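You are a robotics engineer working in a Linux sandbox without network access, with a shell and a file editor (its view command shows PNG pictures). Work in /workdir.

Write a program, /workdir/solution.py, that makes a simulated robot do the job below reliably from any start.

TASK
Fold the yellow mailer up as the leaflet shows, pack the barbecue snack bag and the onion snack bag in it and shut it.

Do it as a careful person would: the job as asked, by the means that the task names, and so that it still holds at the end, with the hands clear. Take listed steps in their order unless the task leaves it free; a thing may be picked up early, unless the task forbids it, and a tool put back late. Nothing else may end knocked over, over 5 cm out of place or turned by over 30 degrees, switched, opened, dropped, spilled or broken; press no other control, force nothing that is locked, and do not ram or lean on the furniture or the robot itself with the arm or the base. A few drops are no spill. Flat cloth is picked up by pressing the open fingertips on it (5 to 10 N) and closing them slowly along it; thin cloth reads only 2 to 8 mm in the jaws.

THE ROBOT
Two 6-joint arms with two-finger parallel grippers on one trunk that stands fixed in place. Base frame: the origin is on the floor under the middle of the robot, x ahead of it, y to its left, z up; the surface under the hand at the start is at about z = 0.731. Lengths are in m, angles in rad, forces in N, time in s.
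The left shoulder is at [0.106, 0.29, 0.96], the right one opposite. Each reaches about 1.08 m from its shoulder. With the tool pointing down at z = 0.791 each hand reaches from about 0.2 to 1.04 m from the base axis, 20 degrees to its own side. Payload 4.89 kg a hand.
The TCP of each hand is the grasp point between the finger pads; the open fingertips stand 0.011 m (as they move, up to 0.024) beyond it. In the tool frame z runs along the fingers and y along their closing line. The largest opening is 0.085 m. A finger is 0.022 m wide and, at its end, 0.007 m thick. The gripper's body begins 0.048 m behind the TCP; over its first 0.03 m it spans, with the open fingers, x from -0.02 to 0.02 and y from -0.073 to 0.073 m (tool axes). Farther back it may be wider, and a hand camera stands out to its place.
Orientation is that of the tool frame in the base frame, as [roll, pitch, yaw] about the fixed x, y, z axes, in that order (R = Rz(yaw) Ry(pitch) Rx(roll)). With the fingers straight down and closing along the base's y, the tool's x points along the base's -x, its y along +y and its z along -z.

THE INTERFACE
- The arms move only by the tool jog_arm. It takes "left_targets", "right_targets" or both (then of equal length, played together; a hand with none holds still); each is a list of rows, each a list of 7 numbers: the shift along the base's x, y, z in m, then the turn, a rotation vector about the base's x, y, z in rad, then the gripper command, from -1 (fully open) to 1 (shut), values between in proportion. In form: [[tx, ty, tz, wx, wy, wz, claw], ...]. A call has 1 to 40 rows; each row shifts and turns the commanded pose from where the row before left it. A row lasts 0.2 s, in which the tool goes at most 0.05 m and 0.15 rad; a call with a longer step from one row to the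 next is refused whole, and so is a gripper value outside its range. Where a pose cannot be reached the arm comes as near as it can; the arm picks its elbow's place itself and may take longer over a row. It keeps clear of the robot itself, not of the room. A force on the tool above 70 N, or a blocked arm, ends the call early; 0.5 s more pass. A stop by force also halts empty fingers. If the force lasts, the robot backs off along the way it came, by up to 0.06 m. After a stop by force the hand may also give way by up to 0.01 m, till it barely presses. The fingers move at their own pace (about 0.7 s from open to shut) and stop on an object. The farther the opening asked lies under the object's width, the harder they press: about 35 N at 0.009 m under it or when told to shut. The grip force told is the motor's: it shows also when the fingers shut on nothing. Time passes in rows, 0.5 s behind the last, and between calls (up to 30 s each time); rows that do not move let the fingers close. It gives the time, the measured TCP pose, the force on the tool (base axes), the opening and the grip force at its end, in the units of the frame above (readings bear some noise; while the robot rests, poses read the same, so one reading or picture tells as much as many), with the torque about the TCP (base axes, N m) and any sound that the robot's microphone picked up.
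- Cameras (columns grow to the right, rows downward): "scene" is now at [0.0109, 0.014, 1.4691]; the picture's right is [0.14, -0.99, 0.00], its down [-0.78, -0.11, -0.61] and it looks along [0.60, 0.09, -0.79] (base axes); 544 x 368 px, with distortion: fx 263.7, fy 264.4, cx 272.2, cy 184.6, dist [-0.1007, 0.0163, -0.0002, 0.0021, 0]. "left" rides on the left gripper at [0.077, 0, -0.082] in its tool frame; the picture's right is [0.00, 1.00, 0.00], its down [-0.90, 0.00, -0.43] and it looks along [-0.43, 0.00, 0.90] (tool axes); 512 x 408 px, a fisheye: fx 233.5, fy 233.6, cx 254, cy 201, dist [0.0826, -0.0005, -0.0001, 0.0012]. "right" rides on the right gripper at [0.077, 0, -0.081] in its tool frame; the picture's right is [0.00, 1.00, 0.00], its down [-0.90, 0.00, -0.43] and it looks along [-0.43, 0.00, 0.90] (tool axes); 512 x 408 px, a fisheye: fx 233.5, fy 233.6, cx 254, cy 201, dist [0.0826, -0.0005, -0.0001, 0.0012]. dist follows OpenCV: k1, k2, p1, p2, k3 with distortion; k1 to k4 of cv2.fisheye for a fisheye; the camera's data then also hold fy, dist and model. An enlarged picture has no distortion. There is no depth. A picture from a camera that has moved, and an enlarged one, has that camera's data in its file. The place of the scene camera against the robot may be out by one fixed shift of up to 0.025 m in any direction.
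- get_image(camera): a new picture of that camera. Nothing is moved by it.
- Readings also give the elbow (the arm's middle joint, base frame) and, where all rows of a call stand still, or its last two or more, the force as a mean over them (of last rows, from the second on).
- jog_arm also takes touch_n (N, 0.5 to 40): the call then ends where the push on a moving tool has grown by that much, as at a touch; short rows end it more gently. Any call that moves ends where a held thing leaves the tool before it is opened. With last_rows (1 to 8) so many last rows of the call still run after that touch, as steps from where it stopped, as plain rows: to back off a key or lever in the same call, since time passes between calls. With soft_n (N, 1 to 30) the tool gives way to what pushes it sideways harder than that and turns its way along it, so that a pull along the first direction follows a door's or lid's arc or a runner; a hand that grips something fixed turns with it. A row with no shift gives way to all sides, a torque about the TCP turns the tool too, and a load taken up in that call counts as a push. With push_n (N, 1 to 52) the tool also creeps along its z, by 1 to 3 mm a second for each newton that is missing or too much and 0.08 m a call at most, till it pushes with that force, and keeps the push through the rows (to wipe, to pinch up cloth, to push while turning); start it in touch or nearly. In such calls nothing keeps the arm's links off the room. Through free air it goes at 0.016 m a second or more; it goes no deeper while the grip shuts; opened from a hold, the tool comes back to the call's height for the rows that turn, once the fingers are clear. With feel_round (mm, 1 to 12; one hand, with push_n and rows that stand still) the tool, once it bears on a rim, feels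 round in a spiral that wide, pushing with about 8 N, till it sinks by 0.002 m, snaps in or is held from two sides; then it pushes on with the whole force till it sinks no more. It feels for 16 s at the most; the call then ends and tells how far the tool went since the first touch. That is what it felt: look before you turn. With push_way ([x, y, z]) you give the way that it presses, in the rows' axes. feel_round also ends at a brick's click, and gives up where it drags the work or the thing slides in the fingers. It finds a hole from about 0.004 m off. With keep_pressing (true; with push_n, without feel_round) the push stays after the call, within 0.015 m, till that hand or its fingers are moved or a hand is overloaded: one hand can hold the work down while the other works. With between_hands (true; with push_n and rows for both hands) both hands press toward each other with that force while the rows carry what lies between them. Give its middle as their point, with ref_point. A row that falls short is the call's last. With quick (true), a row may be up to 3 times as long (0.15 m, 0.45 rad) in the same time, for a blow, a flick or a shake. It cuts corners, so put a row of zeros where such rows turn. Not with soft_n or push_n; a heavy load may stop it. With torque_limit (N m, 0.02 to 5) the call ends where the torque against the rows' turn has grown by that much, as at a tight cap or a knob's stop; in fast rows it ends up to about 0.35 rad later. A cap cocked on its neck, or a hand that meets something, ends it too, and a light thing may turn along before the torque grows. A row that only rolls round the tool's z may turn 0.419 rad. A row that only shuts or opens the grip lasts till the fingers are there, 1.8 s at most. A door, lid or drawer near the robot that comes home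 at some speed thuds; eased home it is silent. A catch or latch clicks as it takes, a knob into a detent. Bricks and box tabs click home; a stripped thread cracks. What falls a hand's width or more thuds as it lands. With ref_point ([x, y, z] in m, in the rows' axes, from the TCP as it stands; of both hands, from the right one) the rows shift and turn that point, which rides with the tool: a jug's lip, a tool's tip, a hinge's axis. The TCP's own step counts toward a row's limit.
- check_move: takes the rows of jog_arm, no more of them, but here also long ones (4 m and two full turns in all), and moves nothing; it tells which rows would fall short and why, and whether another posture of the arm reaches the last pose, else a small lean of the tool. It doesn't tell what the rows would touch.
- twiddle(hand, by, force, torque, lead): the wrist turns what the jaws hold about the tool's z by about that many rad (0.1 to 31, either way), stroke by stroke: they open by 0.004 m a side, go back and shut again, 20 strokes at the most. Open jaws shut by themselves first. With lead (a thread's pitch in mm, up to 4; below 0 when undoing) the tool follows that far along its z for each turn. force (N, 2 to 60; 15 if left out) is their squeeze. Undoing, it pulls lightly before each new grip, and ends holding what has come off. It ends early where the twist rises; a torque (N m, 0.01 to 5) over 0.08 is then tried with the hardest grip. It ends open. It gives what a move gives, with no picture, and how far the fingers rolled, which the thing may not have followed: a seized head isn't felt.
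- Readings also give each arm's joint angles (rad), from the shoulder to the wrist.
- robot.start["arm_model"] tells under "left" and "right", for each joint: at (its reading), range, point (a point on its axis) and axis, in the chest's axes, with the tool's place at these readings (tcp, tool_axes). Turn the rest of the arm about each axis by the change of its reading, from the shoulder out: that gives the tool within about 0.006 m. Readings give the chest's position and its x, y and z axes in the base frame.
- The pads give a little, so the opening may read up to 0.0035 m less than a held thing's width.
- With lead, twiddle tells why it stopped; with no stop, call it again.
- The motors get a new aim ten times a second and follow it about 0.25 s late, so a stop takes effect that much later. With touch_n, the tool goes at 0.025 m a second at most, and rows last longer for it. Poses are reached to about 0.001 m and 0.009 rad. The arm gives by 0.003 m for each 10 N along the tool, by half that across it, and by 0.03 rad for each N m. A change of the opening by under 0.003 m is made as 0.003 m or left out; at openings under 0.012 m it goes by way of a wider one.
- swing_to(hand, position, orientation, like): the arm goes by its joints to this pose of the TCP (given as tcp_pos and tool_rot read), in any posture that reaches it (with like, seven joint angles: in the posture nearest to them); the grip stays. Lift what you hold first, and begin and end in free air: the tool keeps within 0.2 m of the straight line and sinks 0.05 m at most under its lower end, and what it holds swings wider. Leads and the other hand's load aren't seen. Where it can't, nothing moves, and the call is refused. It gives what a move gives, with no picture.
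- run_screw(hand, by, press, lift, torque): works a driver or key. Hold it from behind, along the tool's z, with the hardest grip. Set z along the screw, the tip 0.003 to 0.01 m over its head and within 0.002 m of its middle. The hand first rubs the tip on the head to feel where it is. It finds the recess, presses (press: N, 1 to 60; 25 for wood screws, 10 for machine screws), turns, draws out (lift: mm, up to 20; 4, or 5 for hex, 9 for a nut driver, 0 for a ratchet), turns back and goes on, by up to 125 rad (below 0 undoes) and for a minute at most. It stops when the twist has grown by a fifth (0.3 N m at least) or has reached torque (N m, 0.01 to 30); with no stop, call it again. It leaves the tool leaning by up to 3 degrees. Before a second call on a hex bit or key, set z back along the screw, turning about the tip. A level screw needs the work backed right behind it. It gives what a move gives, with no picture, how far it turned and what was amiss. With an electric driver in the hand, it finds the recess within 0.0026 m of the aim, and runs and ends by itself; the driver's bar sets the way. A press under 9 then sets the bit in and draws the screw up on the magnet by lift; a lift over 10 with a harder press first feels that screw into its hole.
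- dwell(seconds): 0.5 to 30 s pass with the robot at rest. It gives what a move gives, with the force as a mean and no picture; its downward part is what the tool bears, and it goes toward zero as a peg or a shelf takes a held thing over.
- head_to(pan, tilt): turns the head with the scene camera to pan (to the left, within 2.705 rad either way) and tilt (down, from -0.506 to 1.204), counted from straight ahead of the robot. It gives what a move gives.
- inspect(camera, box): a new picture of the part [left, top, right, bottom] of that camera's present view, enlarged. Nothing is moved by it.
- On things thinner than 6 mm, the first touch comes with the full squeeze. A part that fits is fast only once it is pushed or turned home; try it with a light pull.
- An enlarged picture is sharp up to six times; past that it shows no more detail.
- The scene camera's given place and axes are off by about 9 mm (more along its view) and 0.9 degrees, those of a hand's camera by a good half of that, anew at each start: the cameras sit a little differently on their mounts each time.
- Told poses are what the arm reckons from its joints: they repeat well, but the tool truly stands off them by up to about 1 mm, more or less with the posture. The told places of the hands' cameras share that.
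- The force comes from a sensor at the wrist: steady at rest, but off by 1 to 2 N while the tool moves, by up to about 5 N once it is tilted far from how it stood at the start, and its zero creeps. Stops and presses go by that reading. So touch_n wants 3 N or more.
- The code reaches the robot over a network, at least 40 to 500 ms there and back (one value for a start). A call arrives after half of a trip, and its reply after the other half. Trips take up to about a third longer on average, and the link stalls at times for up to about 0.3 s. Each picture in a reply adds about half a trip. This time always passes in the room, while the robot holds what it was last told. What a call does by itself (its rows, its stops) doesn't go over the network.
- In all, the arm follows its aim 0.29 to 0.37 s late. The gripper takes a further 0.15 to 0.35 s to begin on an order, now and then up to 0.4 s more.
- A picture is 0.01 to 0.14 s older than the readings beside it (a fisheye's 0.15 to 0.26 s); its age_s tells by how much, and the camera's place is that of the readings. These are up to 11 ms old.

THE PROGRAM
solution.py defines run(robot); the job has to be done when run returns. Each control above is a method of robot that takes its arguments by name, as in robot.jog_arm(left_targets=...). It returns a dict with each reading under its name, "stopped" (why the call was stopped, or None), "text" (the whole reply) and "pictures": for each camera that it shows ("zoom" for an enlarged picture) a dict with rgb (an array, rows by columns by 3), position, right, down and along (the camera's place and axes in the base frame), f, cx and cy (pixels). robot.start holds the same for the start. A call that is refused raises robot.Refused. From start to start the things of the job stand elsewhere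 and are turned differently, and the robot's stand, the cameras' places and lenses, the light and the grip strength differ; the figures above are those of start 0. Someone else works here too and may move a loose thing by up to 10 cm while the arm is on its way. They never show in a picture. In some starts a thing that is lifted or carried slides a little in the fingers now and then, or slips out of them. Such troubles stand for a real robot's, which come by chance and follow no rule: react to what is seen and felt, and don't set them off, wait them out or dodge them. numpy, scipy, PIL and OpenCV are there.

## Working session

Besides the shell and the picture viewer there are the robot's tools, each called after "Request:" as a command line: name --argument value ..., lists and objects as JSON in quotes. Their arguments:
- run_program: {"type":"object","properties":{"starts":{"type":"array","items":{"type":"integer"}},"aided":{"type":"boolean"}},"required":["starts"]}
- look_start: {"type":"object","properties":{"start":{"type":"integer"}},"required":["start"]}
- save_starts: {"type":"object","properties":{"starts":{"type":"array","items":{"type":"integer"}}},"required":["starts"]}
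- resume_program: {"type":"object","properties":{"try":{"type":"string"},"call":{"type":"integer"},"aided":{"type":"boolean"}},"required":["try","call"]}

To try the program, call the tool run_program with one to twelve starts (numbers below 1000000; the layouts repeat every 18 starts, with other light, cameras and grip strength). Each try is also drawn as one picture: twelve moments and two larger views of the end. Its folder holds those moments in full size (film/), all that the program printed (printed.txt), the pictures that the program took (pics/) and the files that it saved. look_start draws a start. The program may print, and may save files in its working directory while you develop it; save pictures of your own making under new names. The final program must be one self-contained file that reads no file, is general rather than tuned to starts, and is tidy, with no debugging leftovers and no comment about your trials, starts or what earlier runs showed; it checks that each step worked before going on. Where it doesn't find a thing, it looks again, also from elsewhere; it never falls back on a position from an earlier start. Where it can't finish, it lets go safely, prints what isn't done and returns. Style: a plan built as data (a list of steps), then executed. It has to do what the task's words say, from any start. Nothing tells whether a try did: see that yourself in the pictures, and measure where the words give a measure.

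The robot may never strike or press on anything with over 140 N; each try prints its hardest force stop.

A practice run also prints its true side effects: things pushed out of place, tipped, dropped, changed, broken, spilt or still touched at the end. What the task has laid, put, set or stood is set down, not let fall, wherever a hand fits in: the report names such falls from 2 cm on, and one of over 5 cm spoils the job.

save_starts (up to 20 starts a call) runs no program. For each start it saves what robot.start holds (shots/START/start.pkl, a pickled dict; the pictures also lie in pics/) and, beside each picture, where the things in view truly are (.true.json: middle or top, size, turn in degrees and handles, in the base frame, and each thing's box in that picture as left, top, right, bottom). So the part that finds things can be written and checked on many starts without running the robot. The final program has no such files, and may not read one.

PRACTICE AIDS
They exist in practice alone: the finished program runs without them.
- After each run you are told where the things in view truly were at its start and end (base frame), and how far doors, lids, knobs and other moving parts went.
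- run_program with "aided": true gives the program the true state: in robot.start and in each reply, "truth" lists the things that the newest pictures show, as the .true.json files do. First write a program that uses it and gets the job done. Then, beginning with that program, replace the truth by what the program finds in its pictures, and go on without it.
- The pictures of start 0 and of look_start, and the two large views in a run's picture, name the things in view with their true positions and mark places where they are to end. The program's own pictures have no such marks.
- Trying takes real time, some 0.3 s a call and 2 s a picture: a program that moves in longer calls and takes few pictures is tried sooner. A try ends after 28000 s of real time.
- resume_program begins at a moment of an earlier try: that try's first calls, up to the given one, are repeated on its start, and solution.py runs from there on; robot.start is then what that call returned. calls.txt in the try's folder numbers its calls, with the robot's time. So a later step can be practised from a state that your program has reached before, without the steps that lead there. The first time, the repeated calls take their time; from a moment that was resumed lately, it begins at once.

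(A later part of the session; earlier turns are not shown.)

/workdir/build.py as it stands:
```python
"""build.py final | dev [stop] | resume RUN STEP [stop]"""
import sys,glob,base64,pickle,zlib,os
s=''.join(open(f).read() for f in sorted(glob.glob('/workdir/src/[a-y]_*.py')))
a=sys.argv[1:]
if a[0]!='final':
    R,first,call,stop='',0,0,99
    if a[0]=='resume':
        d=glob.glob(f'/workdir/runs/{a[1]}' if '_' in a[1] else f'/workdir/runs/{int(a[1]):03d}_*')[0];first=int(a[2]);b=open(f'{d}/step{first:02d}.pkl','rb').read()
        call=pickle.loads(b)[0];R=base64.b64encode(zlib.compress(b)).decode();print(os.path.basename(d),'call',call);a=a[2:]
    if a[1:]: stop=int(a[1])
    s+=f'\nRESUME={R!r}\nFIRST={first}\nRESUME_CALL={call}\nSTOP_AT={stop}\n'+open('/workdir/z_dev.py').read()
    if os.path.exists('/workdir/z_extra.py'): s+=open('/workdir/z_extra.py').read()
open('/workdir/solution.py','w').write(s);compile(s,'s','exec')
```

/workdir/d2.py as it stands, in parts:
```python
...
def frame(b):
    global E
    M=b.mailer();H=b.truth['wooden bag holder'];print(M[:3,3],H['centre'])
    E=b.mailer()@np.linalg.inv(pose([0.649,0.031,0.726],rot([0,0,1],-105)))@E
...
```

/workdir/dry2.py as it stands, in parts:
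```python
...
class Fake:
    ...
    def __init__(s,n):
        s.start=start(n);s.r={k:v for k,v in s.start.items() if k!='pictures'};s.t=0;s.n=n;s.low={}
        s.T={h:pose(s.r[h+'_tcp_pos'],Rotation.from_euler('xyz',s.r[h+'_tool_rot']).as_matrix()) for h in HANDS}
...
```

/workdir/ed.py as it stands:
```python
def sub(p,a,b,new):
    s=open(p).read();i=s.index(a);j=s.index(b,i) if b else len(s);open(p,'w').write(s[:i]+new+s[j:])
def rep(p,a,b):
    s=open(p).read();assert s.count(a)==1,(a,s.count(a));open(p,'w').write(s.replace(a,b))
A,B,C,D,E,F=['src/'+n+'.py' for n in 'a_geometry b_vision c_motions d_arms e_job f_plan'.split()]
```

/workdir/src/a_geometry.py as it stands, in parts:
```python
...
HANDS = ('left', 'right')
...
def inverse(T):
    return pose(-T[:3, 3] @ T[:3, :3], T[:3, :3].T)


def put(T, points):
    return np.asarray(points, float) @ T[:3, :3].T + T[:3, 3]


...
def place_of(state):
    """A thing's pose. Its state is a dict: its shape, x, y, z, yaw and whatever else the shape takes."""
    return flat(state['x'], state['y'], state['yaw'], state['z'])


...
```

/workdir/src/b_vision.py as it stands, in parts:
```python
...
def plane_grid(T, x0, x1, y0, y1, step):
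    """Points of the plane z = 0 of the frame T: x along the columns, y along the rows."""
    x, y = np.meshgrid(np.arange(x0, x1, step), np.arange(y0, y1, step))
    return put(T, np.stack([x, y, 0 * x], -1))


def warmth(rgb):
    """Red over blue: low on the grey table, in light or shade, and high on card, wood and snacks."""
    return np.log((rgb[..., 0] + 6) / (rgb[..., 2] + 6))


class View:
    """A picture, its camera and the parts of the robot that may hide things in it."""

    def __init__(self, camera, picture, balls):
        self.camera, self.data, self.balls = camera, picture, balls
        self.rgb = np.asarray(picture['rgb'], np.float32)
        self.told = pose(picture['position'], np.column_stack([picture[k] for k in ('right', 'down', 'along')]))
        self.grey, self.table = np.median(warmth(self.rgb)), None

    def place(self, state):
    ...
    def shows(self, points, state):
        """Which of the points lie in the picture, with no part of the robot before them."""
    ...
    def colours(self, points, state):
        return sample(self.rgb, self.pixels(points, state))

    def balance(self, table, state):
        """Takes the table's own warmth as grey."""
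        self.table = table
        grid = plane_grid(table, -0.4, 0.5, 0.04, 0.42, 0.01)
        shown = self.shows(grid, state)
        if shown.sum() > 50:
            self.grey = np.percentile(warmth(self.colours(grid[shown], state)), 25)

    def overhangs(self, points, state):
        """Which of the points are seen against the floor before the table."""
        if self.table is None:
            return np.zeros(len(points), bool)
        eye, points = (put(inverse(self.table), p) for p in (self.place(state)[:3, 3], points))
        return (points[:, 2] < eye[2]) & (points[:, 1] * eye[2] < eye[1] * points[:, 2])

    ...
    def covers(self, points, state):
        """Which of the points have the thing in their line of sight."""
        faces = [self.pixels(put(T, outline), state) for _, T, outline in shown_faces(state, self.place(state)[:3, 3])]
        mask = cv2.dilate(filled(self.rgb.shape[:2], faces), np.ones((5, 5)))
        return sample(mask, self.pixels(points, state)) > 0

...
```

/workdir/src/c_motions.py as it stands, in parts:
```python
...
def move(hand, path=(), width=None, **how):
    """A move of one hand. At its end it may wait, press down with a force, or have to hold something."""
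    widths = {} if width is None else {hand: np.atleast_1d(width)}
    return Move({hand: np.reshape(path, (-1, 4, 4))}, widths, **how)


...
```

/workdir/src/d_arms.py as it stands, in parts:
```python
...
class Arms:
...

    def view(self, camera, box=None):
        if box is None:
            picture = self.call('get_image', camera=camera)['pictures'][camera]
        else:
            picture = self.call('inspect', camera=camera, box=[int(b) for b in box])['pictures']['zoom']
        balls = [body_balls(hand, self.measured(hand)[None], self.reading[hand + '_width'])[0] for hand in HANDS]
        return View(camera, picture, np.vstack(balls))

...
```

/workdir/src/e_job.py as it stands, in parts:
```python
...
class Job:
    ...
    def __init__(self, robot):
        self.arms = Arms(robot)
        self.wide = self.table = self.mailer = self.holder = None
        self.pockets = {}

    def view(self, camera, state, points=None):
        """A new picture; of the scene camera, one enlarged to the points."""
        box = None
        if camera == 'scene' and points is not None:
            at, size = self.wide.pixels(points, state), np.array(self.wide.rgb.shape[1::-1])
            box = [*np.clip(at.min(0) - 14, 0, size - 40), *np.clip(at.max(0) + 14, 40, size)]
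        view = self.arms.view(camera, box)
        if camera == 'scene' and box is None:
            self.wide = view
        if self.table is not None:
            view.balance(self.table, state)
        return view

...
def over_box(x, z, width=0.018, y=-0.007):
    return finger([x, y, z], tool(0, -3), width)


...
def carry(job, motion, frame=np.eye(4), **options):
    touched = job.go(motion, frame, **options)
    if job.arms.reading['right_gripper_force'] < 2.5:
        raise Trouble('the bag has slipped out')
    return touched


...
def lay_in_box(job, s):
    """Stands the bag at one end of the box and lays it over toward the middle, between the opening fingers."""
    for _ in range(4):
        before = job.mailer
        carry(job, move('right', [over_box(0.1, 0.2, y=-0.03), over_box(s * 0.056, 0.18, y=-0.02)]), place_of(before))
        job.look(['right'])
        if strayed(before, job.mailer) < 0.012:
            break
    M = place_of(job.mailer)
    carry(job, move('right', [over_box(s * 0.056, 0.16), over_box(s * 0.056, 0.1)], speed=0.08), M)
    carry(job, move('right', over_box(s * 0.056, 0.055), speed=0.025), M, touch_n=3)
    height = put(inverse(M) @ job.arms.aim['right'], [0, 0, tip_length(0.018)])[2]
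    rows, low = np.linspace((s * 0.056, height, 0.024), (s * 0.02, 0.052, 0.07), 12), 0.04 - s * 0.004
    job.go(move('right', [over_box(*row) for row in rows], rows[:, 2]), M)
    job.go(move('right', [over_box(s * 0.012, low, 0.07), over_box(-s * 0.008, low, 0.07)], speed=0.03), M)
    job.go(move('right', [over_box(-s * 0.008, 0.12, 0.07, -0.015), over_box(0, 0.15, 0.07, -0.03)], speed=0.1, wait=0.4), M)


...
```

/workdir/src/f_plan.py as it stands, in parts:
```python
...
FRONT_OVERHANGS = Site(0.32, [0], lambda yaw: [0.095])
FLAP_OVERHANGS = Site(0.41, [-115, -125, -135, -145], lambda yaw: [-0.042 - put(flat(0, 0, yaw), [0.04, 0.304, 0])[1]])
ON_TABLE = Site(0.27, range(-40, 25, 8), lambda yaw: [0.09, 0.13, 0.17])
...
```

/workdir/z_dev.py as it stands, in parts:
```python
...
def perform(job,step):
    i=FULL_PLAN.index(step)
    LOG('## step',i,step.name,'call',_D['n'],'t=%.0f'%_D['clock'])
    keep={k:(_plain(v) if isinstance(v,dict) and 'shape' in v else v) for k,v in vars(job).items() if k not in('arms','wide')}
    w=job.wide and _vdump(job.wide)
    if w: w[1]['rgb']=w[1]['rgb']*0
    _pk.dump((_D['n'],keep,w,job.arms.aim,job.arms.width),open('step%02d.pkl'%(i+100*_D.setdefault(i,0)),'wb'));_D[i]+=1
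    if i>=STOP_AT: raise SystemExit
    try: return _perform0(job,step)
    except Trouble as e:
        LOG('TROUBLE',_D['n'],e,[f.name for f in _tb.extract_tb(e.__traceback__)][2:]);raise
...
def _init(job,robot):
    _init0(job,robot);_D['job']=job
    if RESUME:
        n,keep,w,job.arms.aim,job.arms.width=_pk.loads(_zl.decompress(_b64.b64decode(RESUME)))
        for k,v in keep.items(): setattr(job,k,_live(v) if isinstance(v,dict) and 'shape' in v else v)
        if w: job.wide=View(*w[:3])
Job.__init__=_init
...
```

View /workdir/pics/m.png

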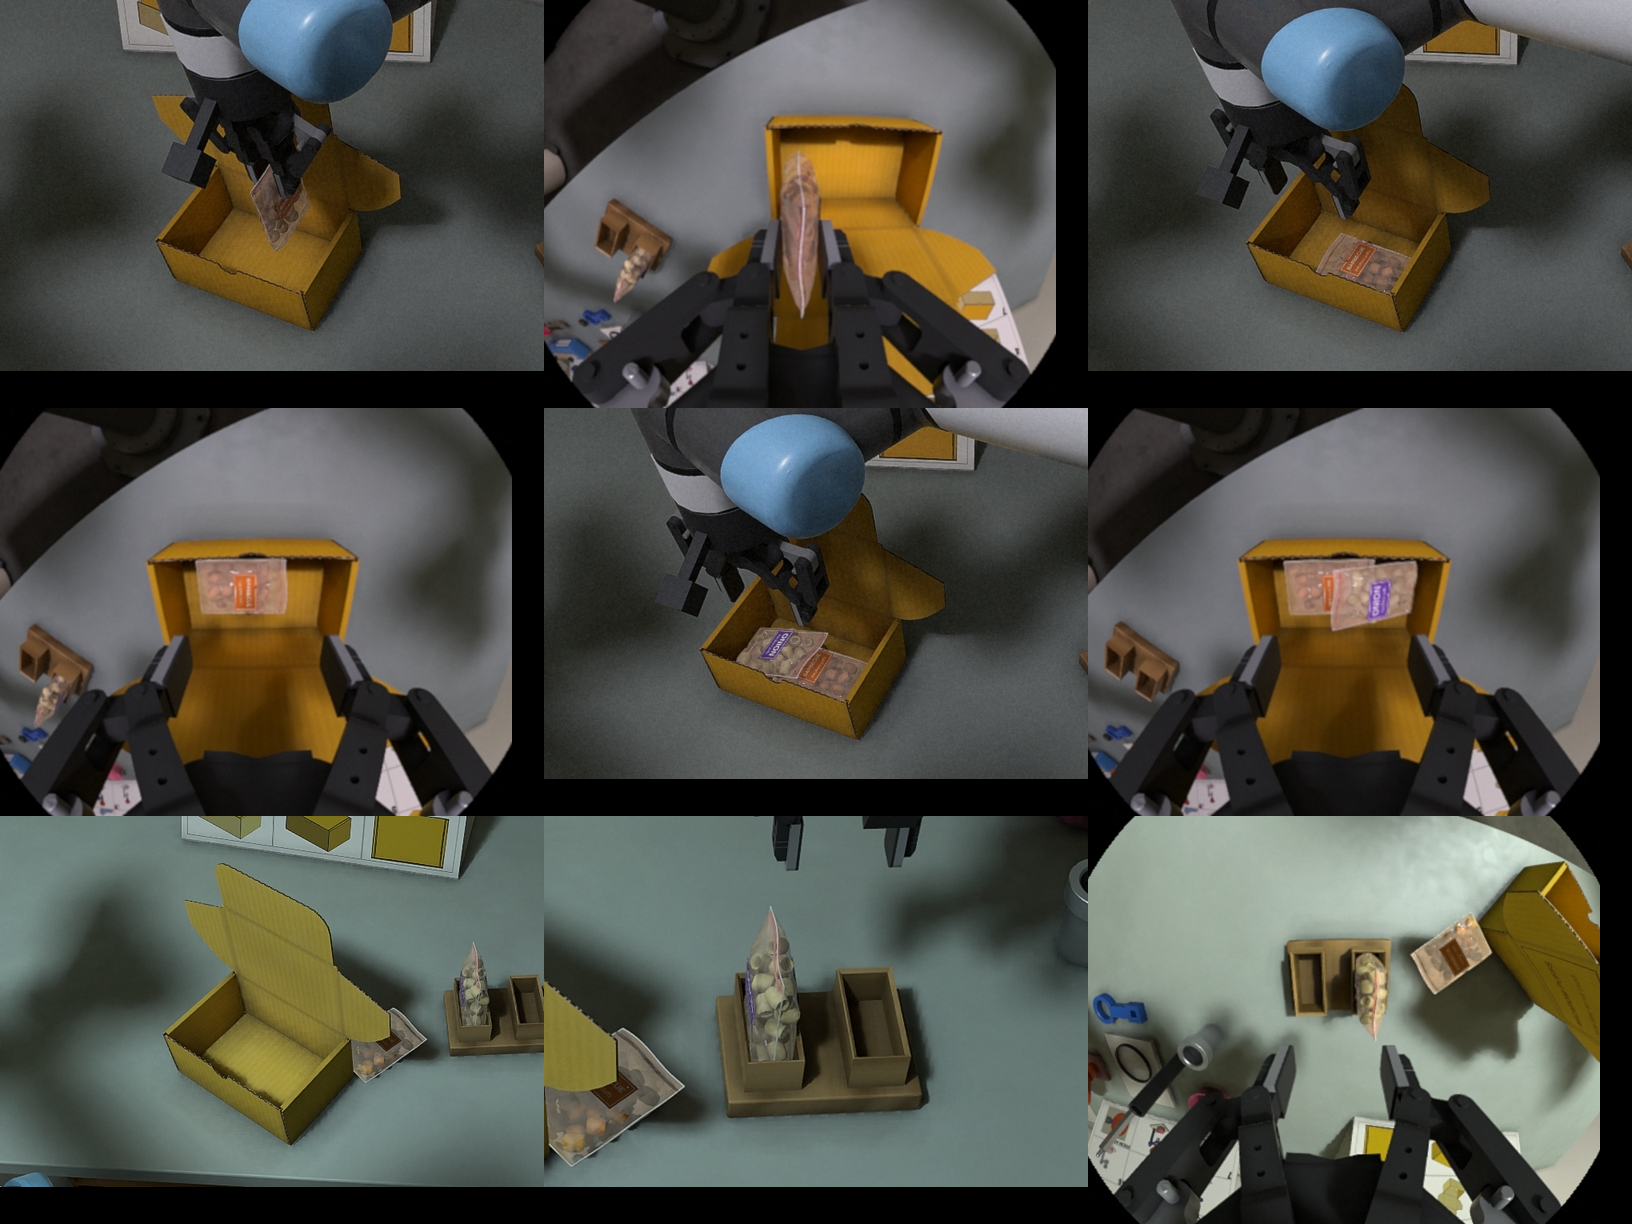

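```bash
cd /workdir && python3 - <<'EOF'
exec(open('ed.py').read())
rep(F,"[-115, -125, -135, -145]","[-124, -131, -138, -145]")
sub(B,"    def balance(self","    def overhangs",'''    def table_warmth(self, state):
        """The warmth of the bits of table that the picture shows beside the thing."""
        grid = plane_grid(self.table, -0.4, 0.5, 0.04, 0.42, 0.01)
        return warmth(self.colours(grid, state))[self.shows(grid, state) & ~self.covers(grid, state)]

''')
rep(B,"""    def __init__(self, camera, picture, balls):
        self.camera, self.data, self.balls = camera, picture, balls
""","""    def __init__(self, camera, picture, balls, table=None):
        self.camera, self.data, self.balls, self.table = camera, picture, balls, table
""")
rep(B,"        self.grey, self.table = np.median(warmth(self.rgb)), None\n","        self.grey = np.median(warmth(self.rgb))\n")
rep(B,"A picture, its camera and the parts of the robot that may hide things in it.","A picture, its camera, the parts of the robot that may hide things in it, and the table's frame.")
rep(D,"def view(self, camera, box=None):","def view(self, camera, box, table):")
rep(D,"return View(camera, picture, np.vstack(balls))","return View(camera, picture, np.vstack(balls), table)")
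rep(E,"self.arms.view(camera, box)","self.arms.view(camera, box, self.table)")
rep(E,"""            view.balance(self.table, state)
""","""            self.greys[camera].extend(view.table_warmth(state))
        if self.greys[camera]:
            view.grey = np.percentile(self.greys[camera], 35)
""")
rep(E,"""        self.pockets = {}

""","""        self.greys = {camera: [] for camera in ('scene', *HANDS)}
        self.pockets = {}

""")
rep(E,"""        carry(job, move('right', [over_box(0.1, 0.2, y=-0.03), over_box(s * 0.056, 0.18, y=-0.02)]), place_of(before))
""","""        x, y, _ = put(inverse(place_of(before)), job.arms.aim['right'][:3, 3])
        round_wing = [over_box(max(x, 0.24), 0.2, y=y), over_box(0.24, 0.2, y=-0.03)] if y > 0 else []
        carry(job, move('right', [*round_wing, over_box(0.1, 0.2, y=-0.03), over_box(s * 0.056, 0.18, y=-0.02)]), place_of(before))
""")
EOF
cat dry.sh; sed -n 1,60p dry2.py
```

```text
#!/bin/bash
export OMP_NUM_THREADS=1 OPENBLAS_NUM_THREADS=1
(python3 dry2.py 0 1 2 3 4 5 6 7 8 > /tmp/a.txt 2>&1 & python3 dry2.py 9 10 11 12 13 14 15 16 17 > /tmp/b.txt 2>&1; wait); cat /tmp/a.txt /tmp/b.txt | grep -v '^ *$' | sed 's/ the / /g' | cut -c1-${1:-500}
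exec(open('dev.py').read())
import functools,traceback
from scipy.spatial import cKDTree
c=open('chk.py').read();reach=tip_length;exec(c[c.index('def grid'):c.index('def clear')])
@functools.lru_cache(None)
def cloud(w): return np.vstack(list(gripper(w).values()))[::4]
class Fake:
    Refused=KeyError
    def __init__(s,n):
        s.start=start(n);s.r={k:v for k,v in s.start.items() if k!='pictures'};s.t=0;s.n=n;s.low={}
        s.T={h:pose(s.r[h+'_tcp_pos'],Rotation.from_euler('xyz',s.r[h+'_tool_rot']).as_matrix()) for h in HANDS}
    def jog_arm(s,left_targets=None,right_targets=None,**k):
        J=s.job;tr={};ws={};N=len(left_targets or right_targets);s.t+=N*.2+.8
        for h,rows in zip(HANDS,(left_targets,right_targets)):
            tr[h]=[];ws[h]=[]
            for q in rows or [None]*N:
                if q: s.T[h]=pose(s.T[h][:3,3]+q[:3],Rotation.from_rotvec(q[3:6]).as_matrix()@s.T[h][:3,:3]);s.r[h+'_width']=round((1-q[6])*.0425,3)
                tr[h].append(s.T[h]);ws[h].append(round(min(.085,s.r[h+'_width']),3))
            tr[h]=np.array(tr[h]);s.r[h+'_tcp_pos']=s.T[h][:3,3];s.r[h+'_tool_rot']=Rotation.from_matrix(s.T[h][:3,:3]).as_euler('xyz')
        def note(what,v,lim):
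            if v<lim: key=(s.tag,what);s.low[key]=min(s.low.get(key,9),v)
        B={h:np.hstack([arm_balls(h,tr[h]),hand_balls(tr[h],max(ws[h]))]) for h in HANDS}
        D=np.linalg.norm(B['left'][:,:,None,:3]-B['right'][:,None,:,:3],axis=-1)-B['left'][:,:,None,3]-B['right'][:,None,:,3];note('arms%d/%d'%np.unravel_index(D.argmin(),D.shape)[1:],D.min(),0.025)
        for h,rows in zip(HANDS,(left_targets,right_targets)):
            if not rows: continue
            note(h[0]+' joint',joint_room(h,tr[h]).min(),0.012);note(h[0]+' trunk',trunk_room(B[h]),0.015)
            if min(trunk_room(B[h]),joint_room(h,tr[h]).min())>0.012: note(h[0]+' room',s.room(h,tr[h]),0.012) if 'take_from' not in s.tag and 'grip_g' not in s.tag else 0
            fast=[i for i,q in enumerate(rows) if np.linalg.norm(q[:3])>0.025 and i%2==0]
            sh=mailer_shape(J.mailer)
            for i in fast:
                P=put(tr[h][i],cloud(ws[h][i]));A=B[h][i][12:27]
                if rows[i][2]<=0: note(h[0]+' floor',P[:,2].min()-J.mailer['z'],0.02)
                if s.free:
                  for n,(T,o,_) in sh.items():
                    q=put(inverse(T),P);q=q[abs(q[:,2])<0.02]
                    if len(q): note(h[0]+'/'+n,polydist(q,o).min(),0.008)
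                    note(h[0]+' arm/'+n,(polydist(put(inverse(T),A[:,:3]),o)-A[:,3]).min(),0.005)
        s.r.update(text='',stopped='touch' if 'touch_n' in k else None,right_gripper_force=10);return dict(s.r)
go0=Job.go
def go(job,m,frame=np.eye(4),**o):
    st=traceback.extract_stack();names=[f.name for f in st];R=job.arms.robot
    R.tag=R.step.replace('the ','').replace('fold ','')[:14]+':'+[n for n in names if n not in('go','carry')][-1]+(str(R.k) if 'act' in names else '');R.free='park' in names or 'first,' in st[-2].line or 'over_box(0.1' in st[-3:][0].line
    return go0(job,m._replace(press=0,holds=False),frame,**o)
Job.go=go
act0=Job.act
def act(job,m): job.arms.robot.k+=1;act0(job,m)
Job.act=act
Job.look=Job.look_for_holder=lambda *a,**k:[None]
def meas(job,g): job.mailer={**job.mailer,**{n:np.mean(v)-2 for n,v in g.items()}};job.arms.clicks+=1;return True
Job.measure=meas
name_pockets=lambda job,v:setattr(job,'pockets',{'barbecue':1,'onion':-1})
for f in('drag_by_wall','slide_blank'):
    def w(job,goal,f0=globals()[f]):
        r=f0(job,goal);G=inverse(job.table)@r;job.arms.robot.pl.append('%.2f,%.2f,%d'%(put(inverse(job.table),place_of(job.holder)[:3,3])[0]-G[0,3],G[1,3],round(yaw_of(G))));return r
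    globals()[f]=w
for n in map(int,sys.argv[1:]) if sys.argv[1:] else range(18):
    R=Fake(n);J=R.job=Job(R);t=truth(n)['wooden bag holder'];R.pl=[];R.room=J.room
    J.table=Es[n];J.mailer=dict(res[n],shape=mailer_shape);J.holder=dict(res[n],shape=holder_shape,x=t['centre'][0],y=t['centre'][1],yaw=t['yaw'],filled=(-1,1))
    t0=time.time()
    try:
```

```bash
cd /workdir && sed -i 's/job.wide=View(\*w\[:3\])/job.wide=View(*w[:3])/' z_dev.py && python3 - <<'EOF'
s=open('/workdir/z_dev.py').read()
s=s.replace("    w=job.wide and","    keep['greys']={c:[float(np.percentile(g,35))]*3000 if g else [] for c,g in job.greys.items()}\n    w=job.wide and")
open('/workdir/z_dev.py','w').write(s)
EOF
time ./dry.sh 330
```

```text
0 618s cpu 6 0.32,0.09,0 | 0.41,0.21,-138 | 0.48,0.17,0 | | 0.36,0.09,-16 | | | | 0.27,0.13,-32 | | | | | |
1 593s cpu 4 0.38,0.10,0 | 0.41,0.21,-138 | 0.45,0.13,-8 | | 0.33,0.09,-32 | | | | | | | | | |
2 586s cpu 4 0.38,0.09,0 | 0.53,0.16,-124 | 0.54,0.09,-8 | | 0.54,0.09,16 | | | | | | | | | |
3 609s cpu 6 0.32,0.09,0 | 0.50,0.16,-124 | 0.33,0.09,-8 | | 0.54,0.09,16 | | | | 0.45,0.09,16 | | | | | |
4 607s cpu 6 0.38,0.09,0 | 0.41,0.21,-138 | 0.51,0.13,-8 | | 0.42,0.09,-24 | | | | 0.30,0.09,-24 | | | | | |
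5 612s cpu 6 0.32,0.10,0 | 0.41,0.23,-145 | 0.51,0.17,0 | | 0.48,0.09,-8 | | | | 0.30,0.13,-16 | | | | | |
6 591s cpu 4 0.38,0.10,0 | 0.44,0.16,-124 | 0.45,0.09,-16 | | 0.39,0.09,-24 | | | | | | | | | |
7 612s cpu 7 0.38,0.09,0 | 0.53,0.21,-138 | 0.45,0.13,-8 | | 0.54,0.09,16 | | | | 0.36,0.13,-16 | | | | | |
8 638s cpu 10 0.41,0.10,0 | 0.47,0.16,-124 | 0.45,0.09,0 | | 0.45,0.09,16 | 0.39,0.09,24 | 0.45,0.09,-8 | | 0.30,0.09,-8 | | | | | |
9 595s cpu 5 0.32,0.10,0 | 0.47,0.16,-124 | 0.33,0.09,-16 | | 0.33,0.09,-24 | | | | | | | | | |
10 623s cpu 5 0.33,0.17,-89 0.47,0.09,0 | 0.47,0.21,-138 | 0.48,0.09,-16 | | 0.42,0.09,-24 | | | | | | | | | |
     raise front wa:slide_blank r room 2; raise front wa:park r joint 0; raise front wa:act2 l room 5; raise front wa:slide_blank l room 5
11 597s cpu 5 0.32,0.10,0 | 0.53,0.21,-138 | 0.54,0.13,-8 | | 0.39,0.09,-32 | | | | | | | | | |
12 603s cpu 6 0.35,0.10,0 | 0.53,0.16,-124 | 0.51,0.09,-8 | | 0.54,0.09,16 | | | | 0.51,0.09,16 | | | | | |
13 577s cpu 3 0.38,0.09,0 | 0.41,0.16,-124 | 0.42,0.09,-16 | | | | | | | | | | | |
14 627s cpu 8 0.32,0.09,0 | 0.47,0.21,-138 | 0.45,0.17,-8 | 0.54,0.17,0 | 0.33,0.09,-32 | | | | 0.30,0.17,-24 | | | | | |
     raise front wa:act3 r trunk 9; raise back wal:act3 r trunk 13; left front ear:act3 l trunk 8; right back ear:act2 r room 7
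15 590s cpu 5 0.53,0.10,0 | 0.53,0.16,-124 | 0.54,0.09,-16 | | 0.54,0.09,16 | | | | | | | | | |
16 581s cpu 3 0.53,0.10,0 | 0.41,0.19,-131 | 0.42,0.09,-16 | | | | | | | | | | | |
17 610s cpu 7 0.44,0.09,0 | 0.44,0.21,-138 | 0.54,0.17,0 | | 0.54,0.13,16 | | | | 0.36,0.17,-16 | | | | | |
     raise front wa:act3 arms1/25 14; raise front wa:act3 arms0/23 15; raise front wa:act3 r trunk 9; raise back wal:act3 r trunk 14
real	1m0.745s
user	1m44.573s
sys	0m1.566s
```

```bash
cd /workdir && python3 build.py dev
```

```text
(no output)
```

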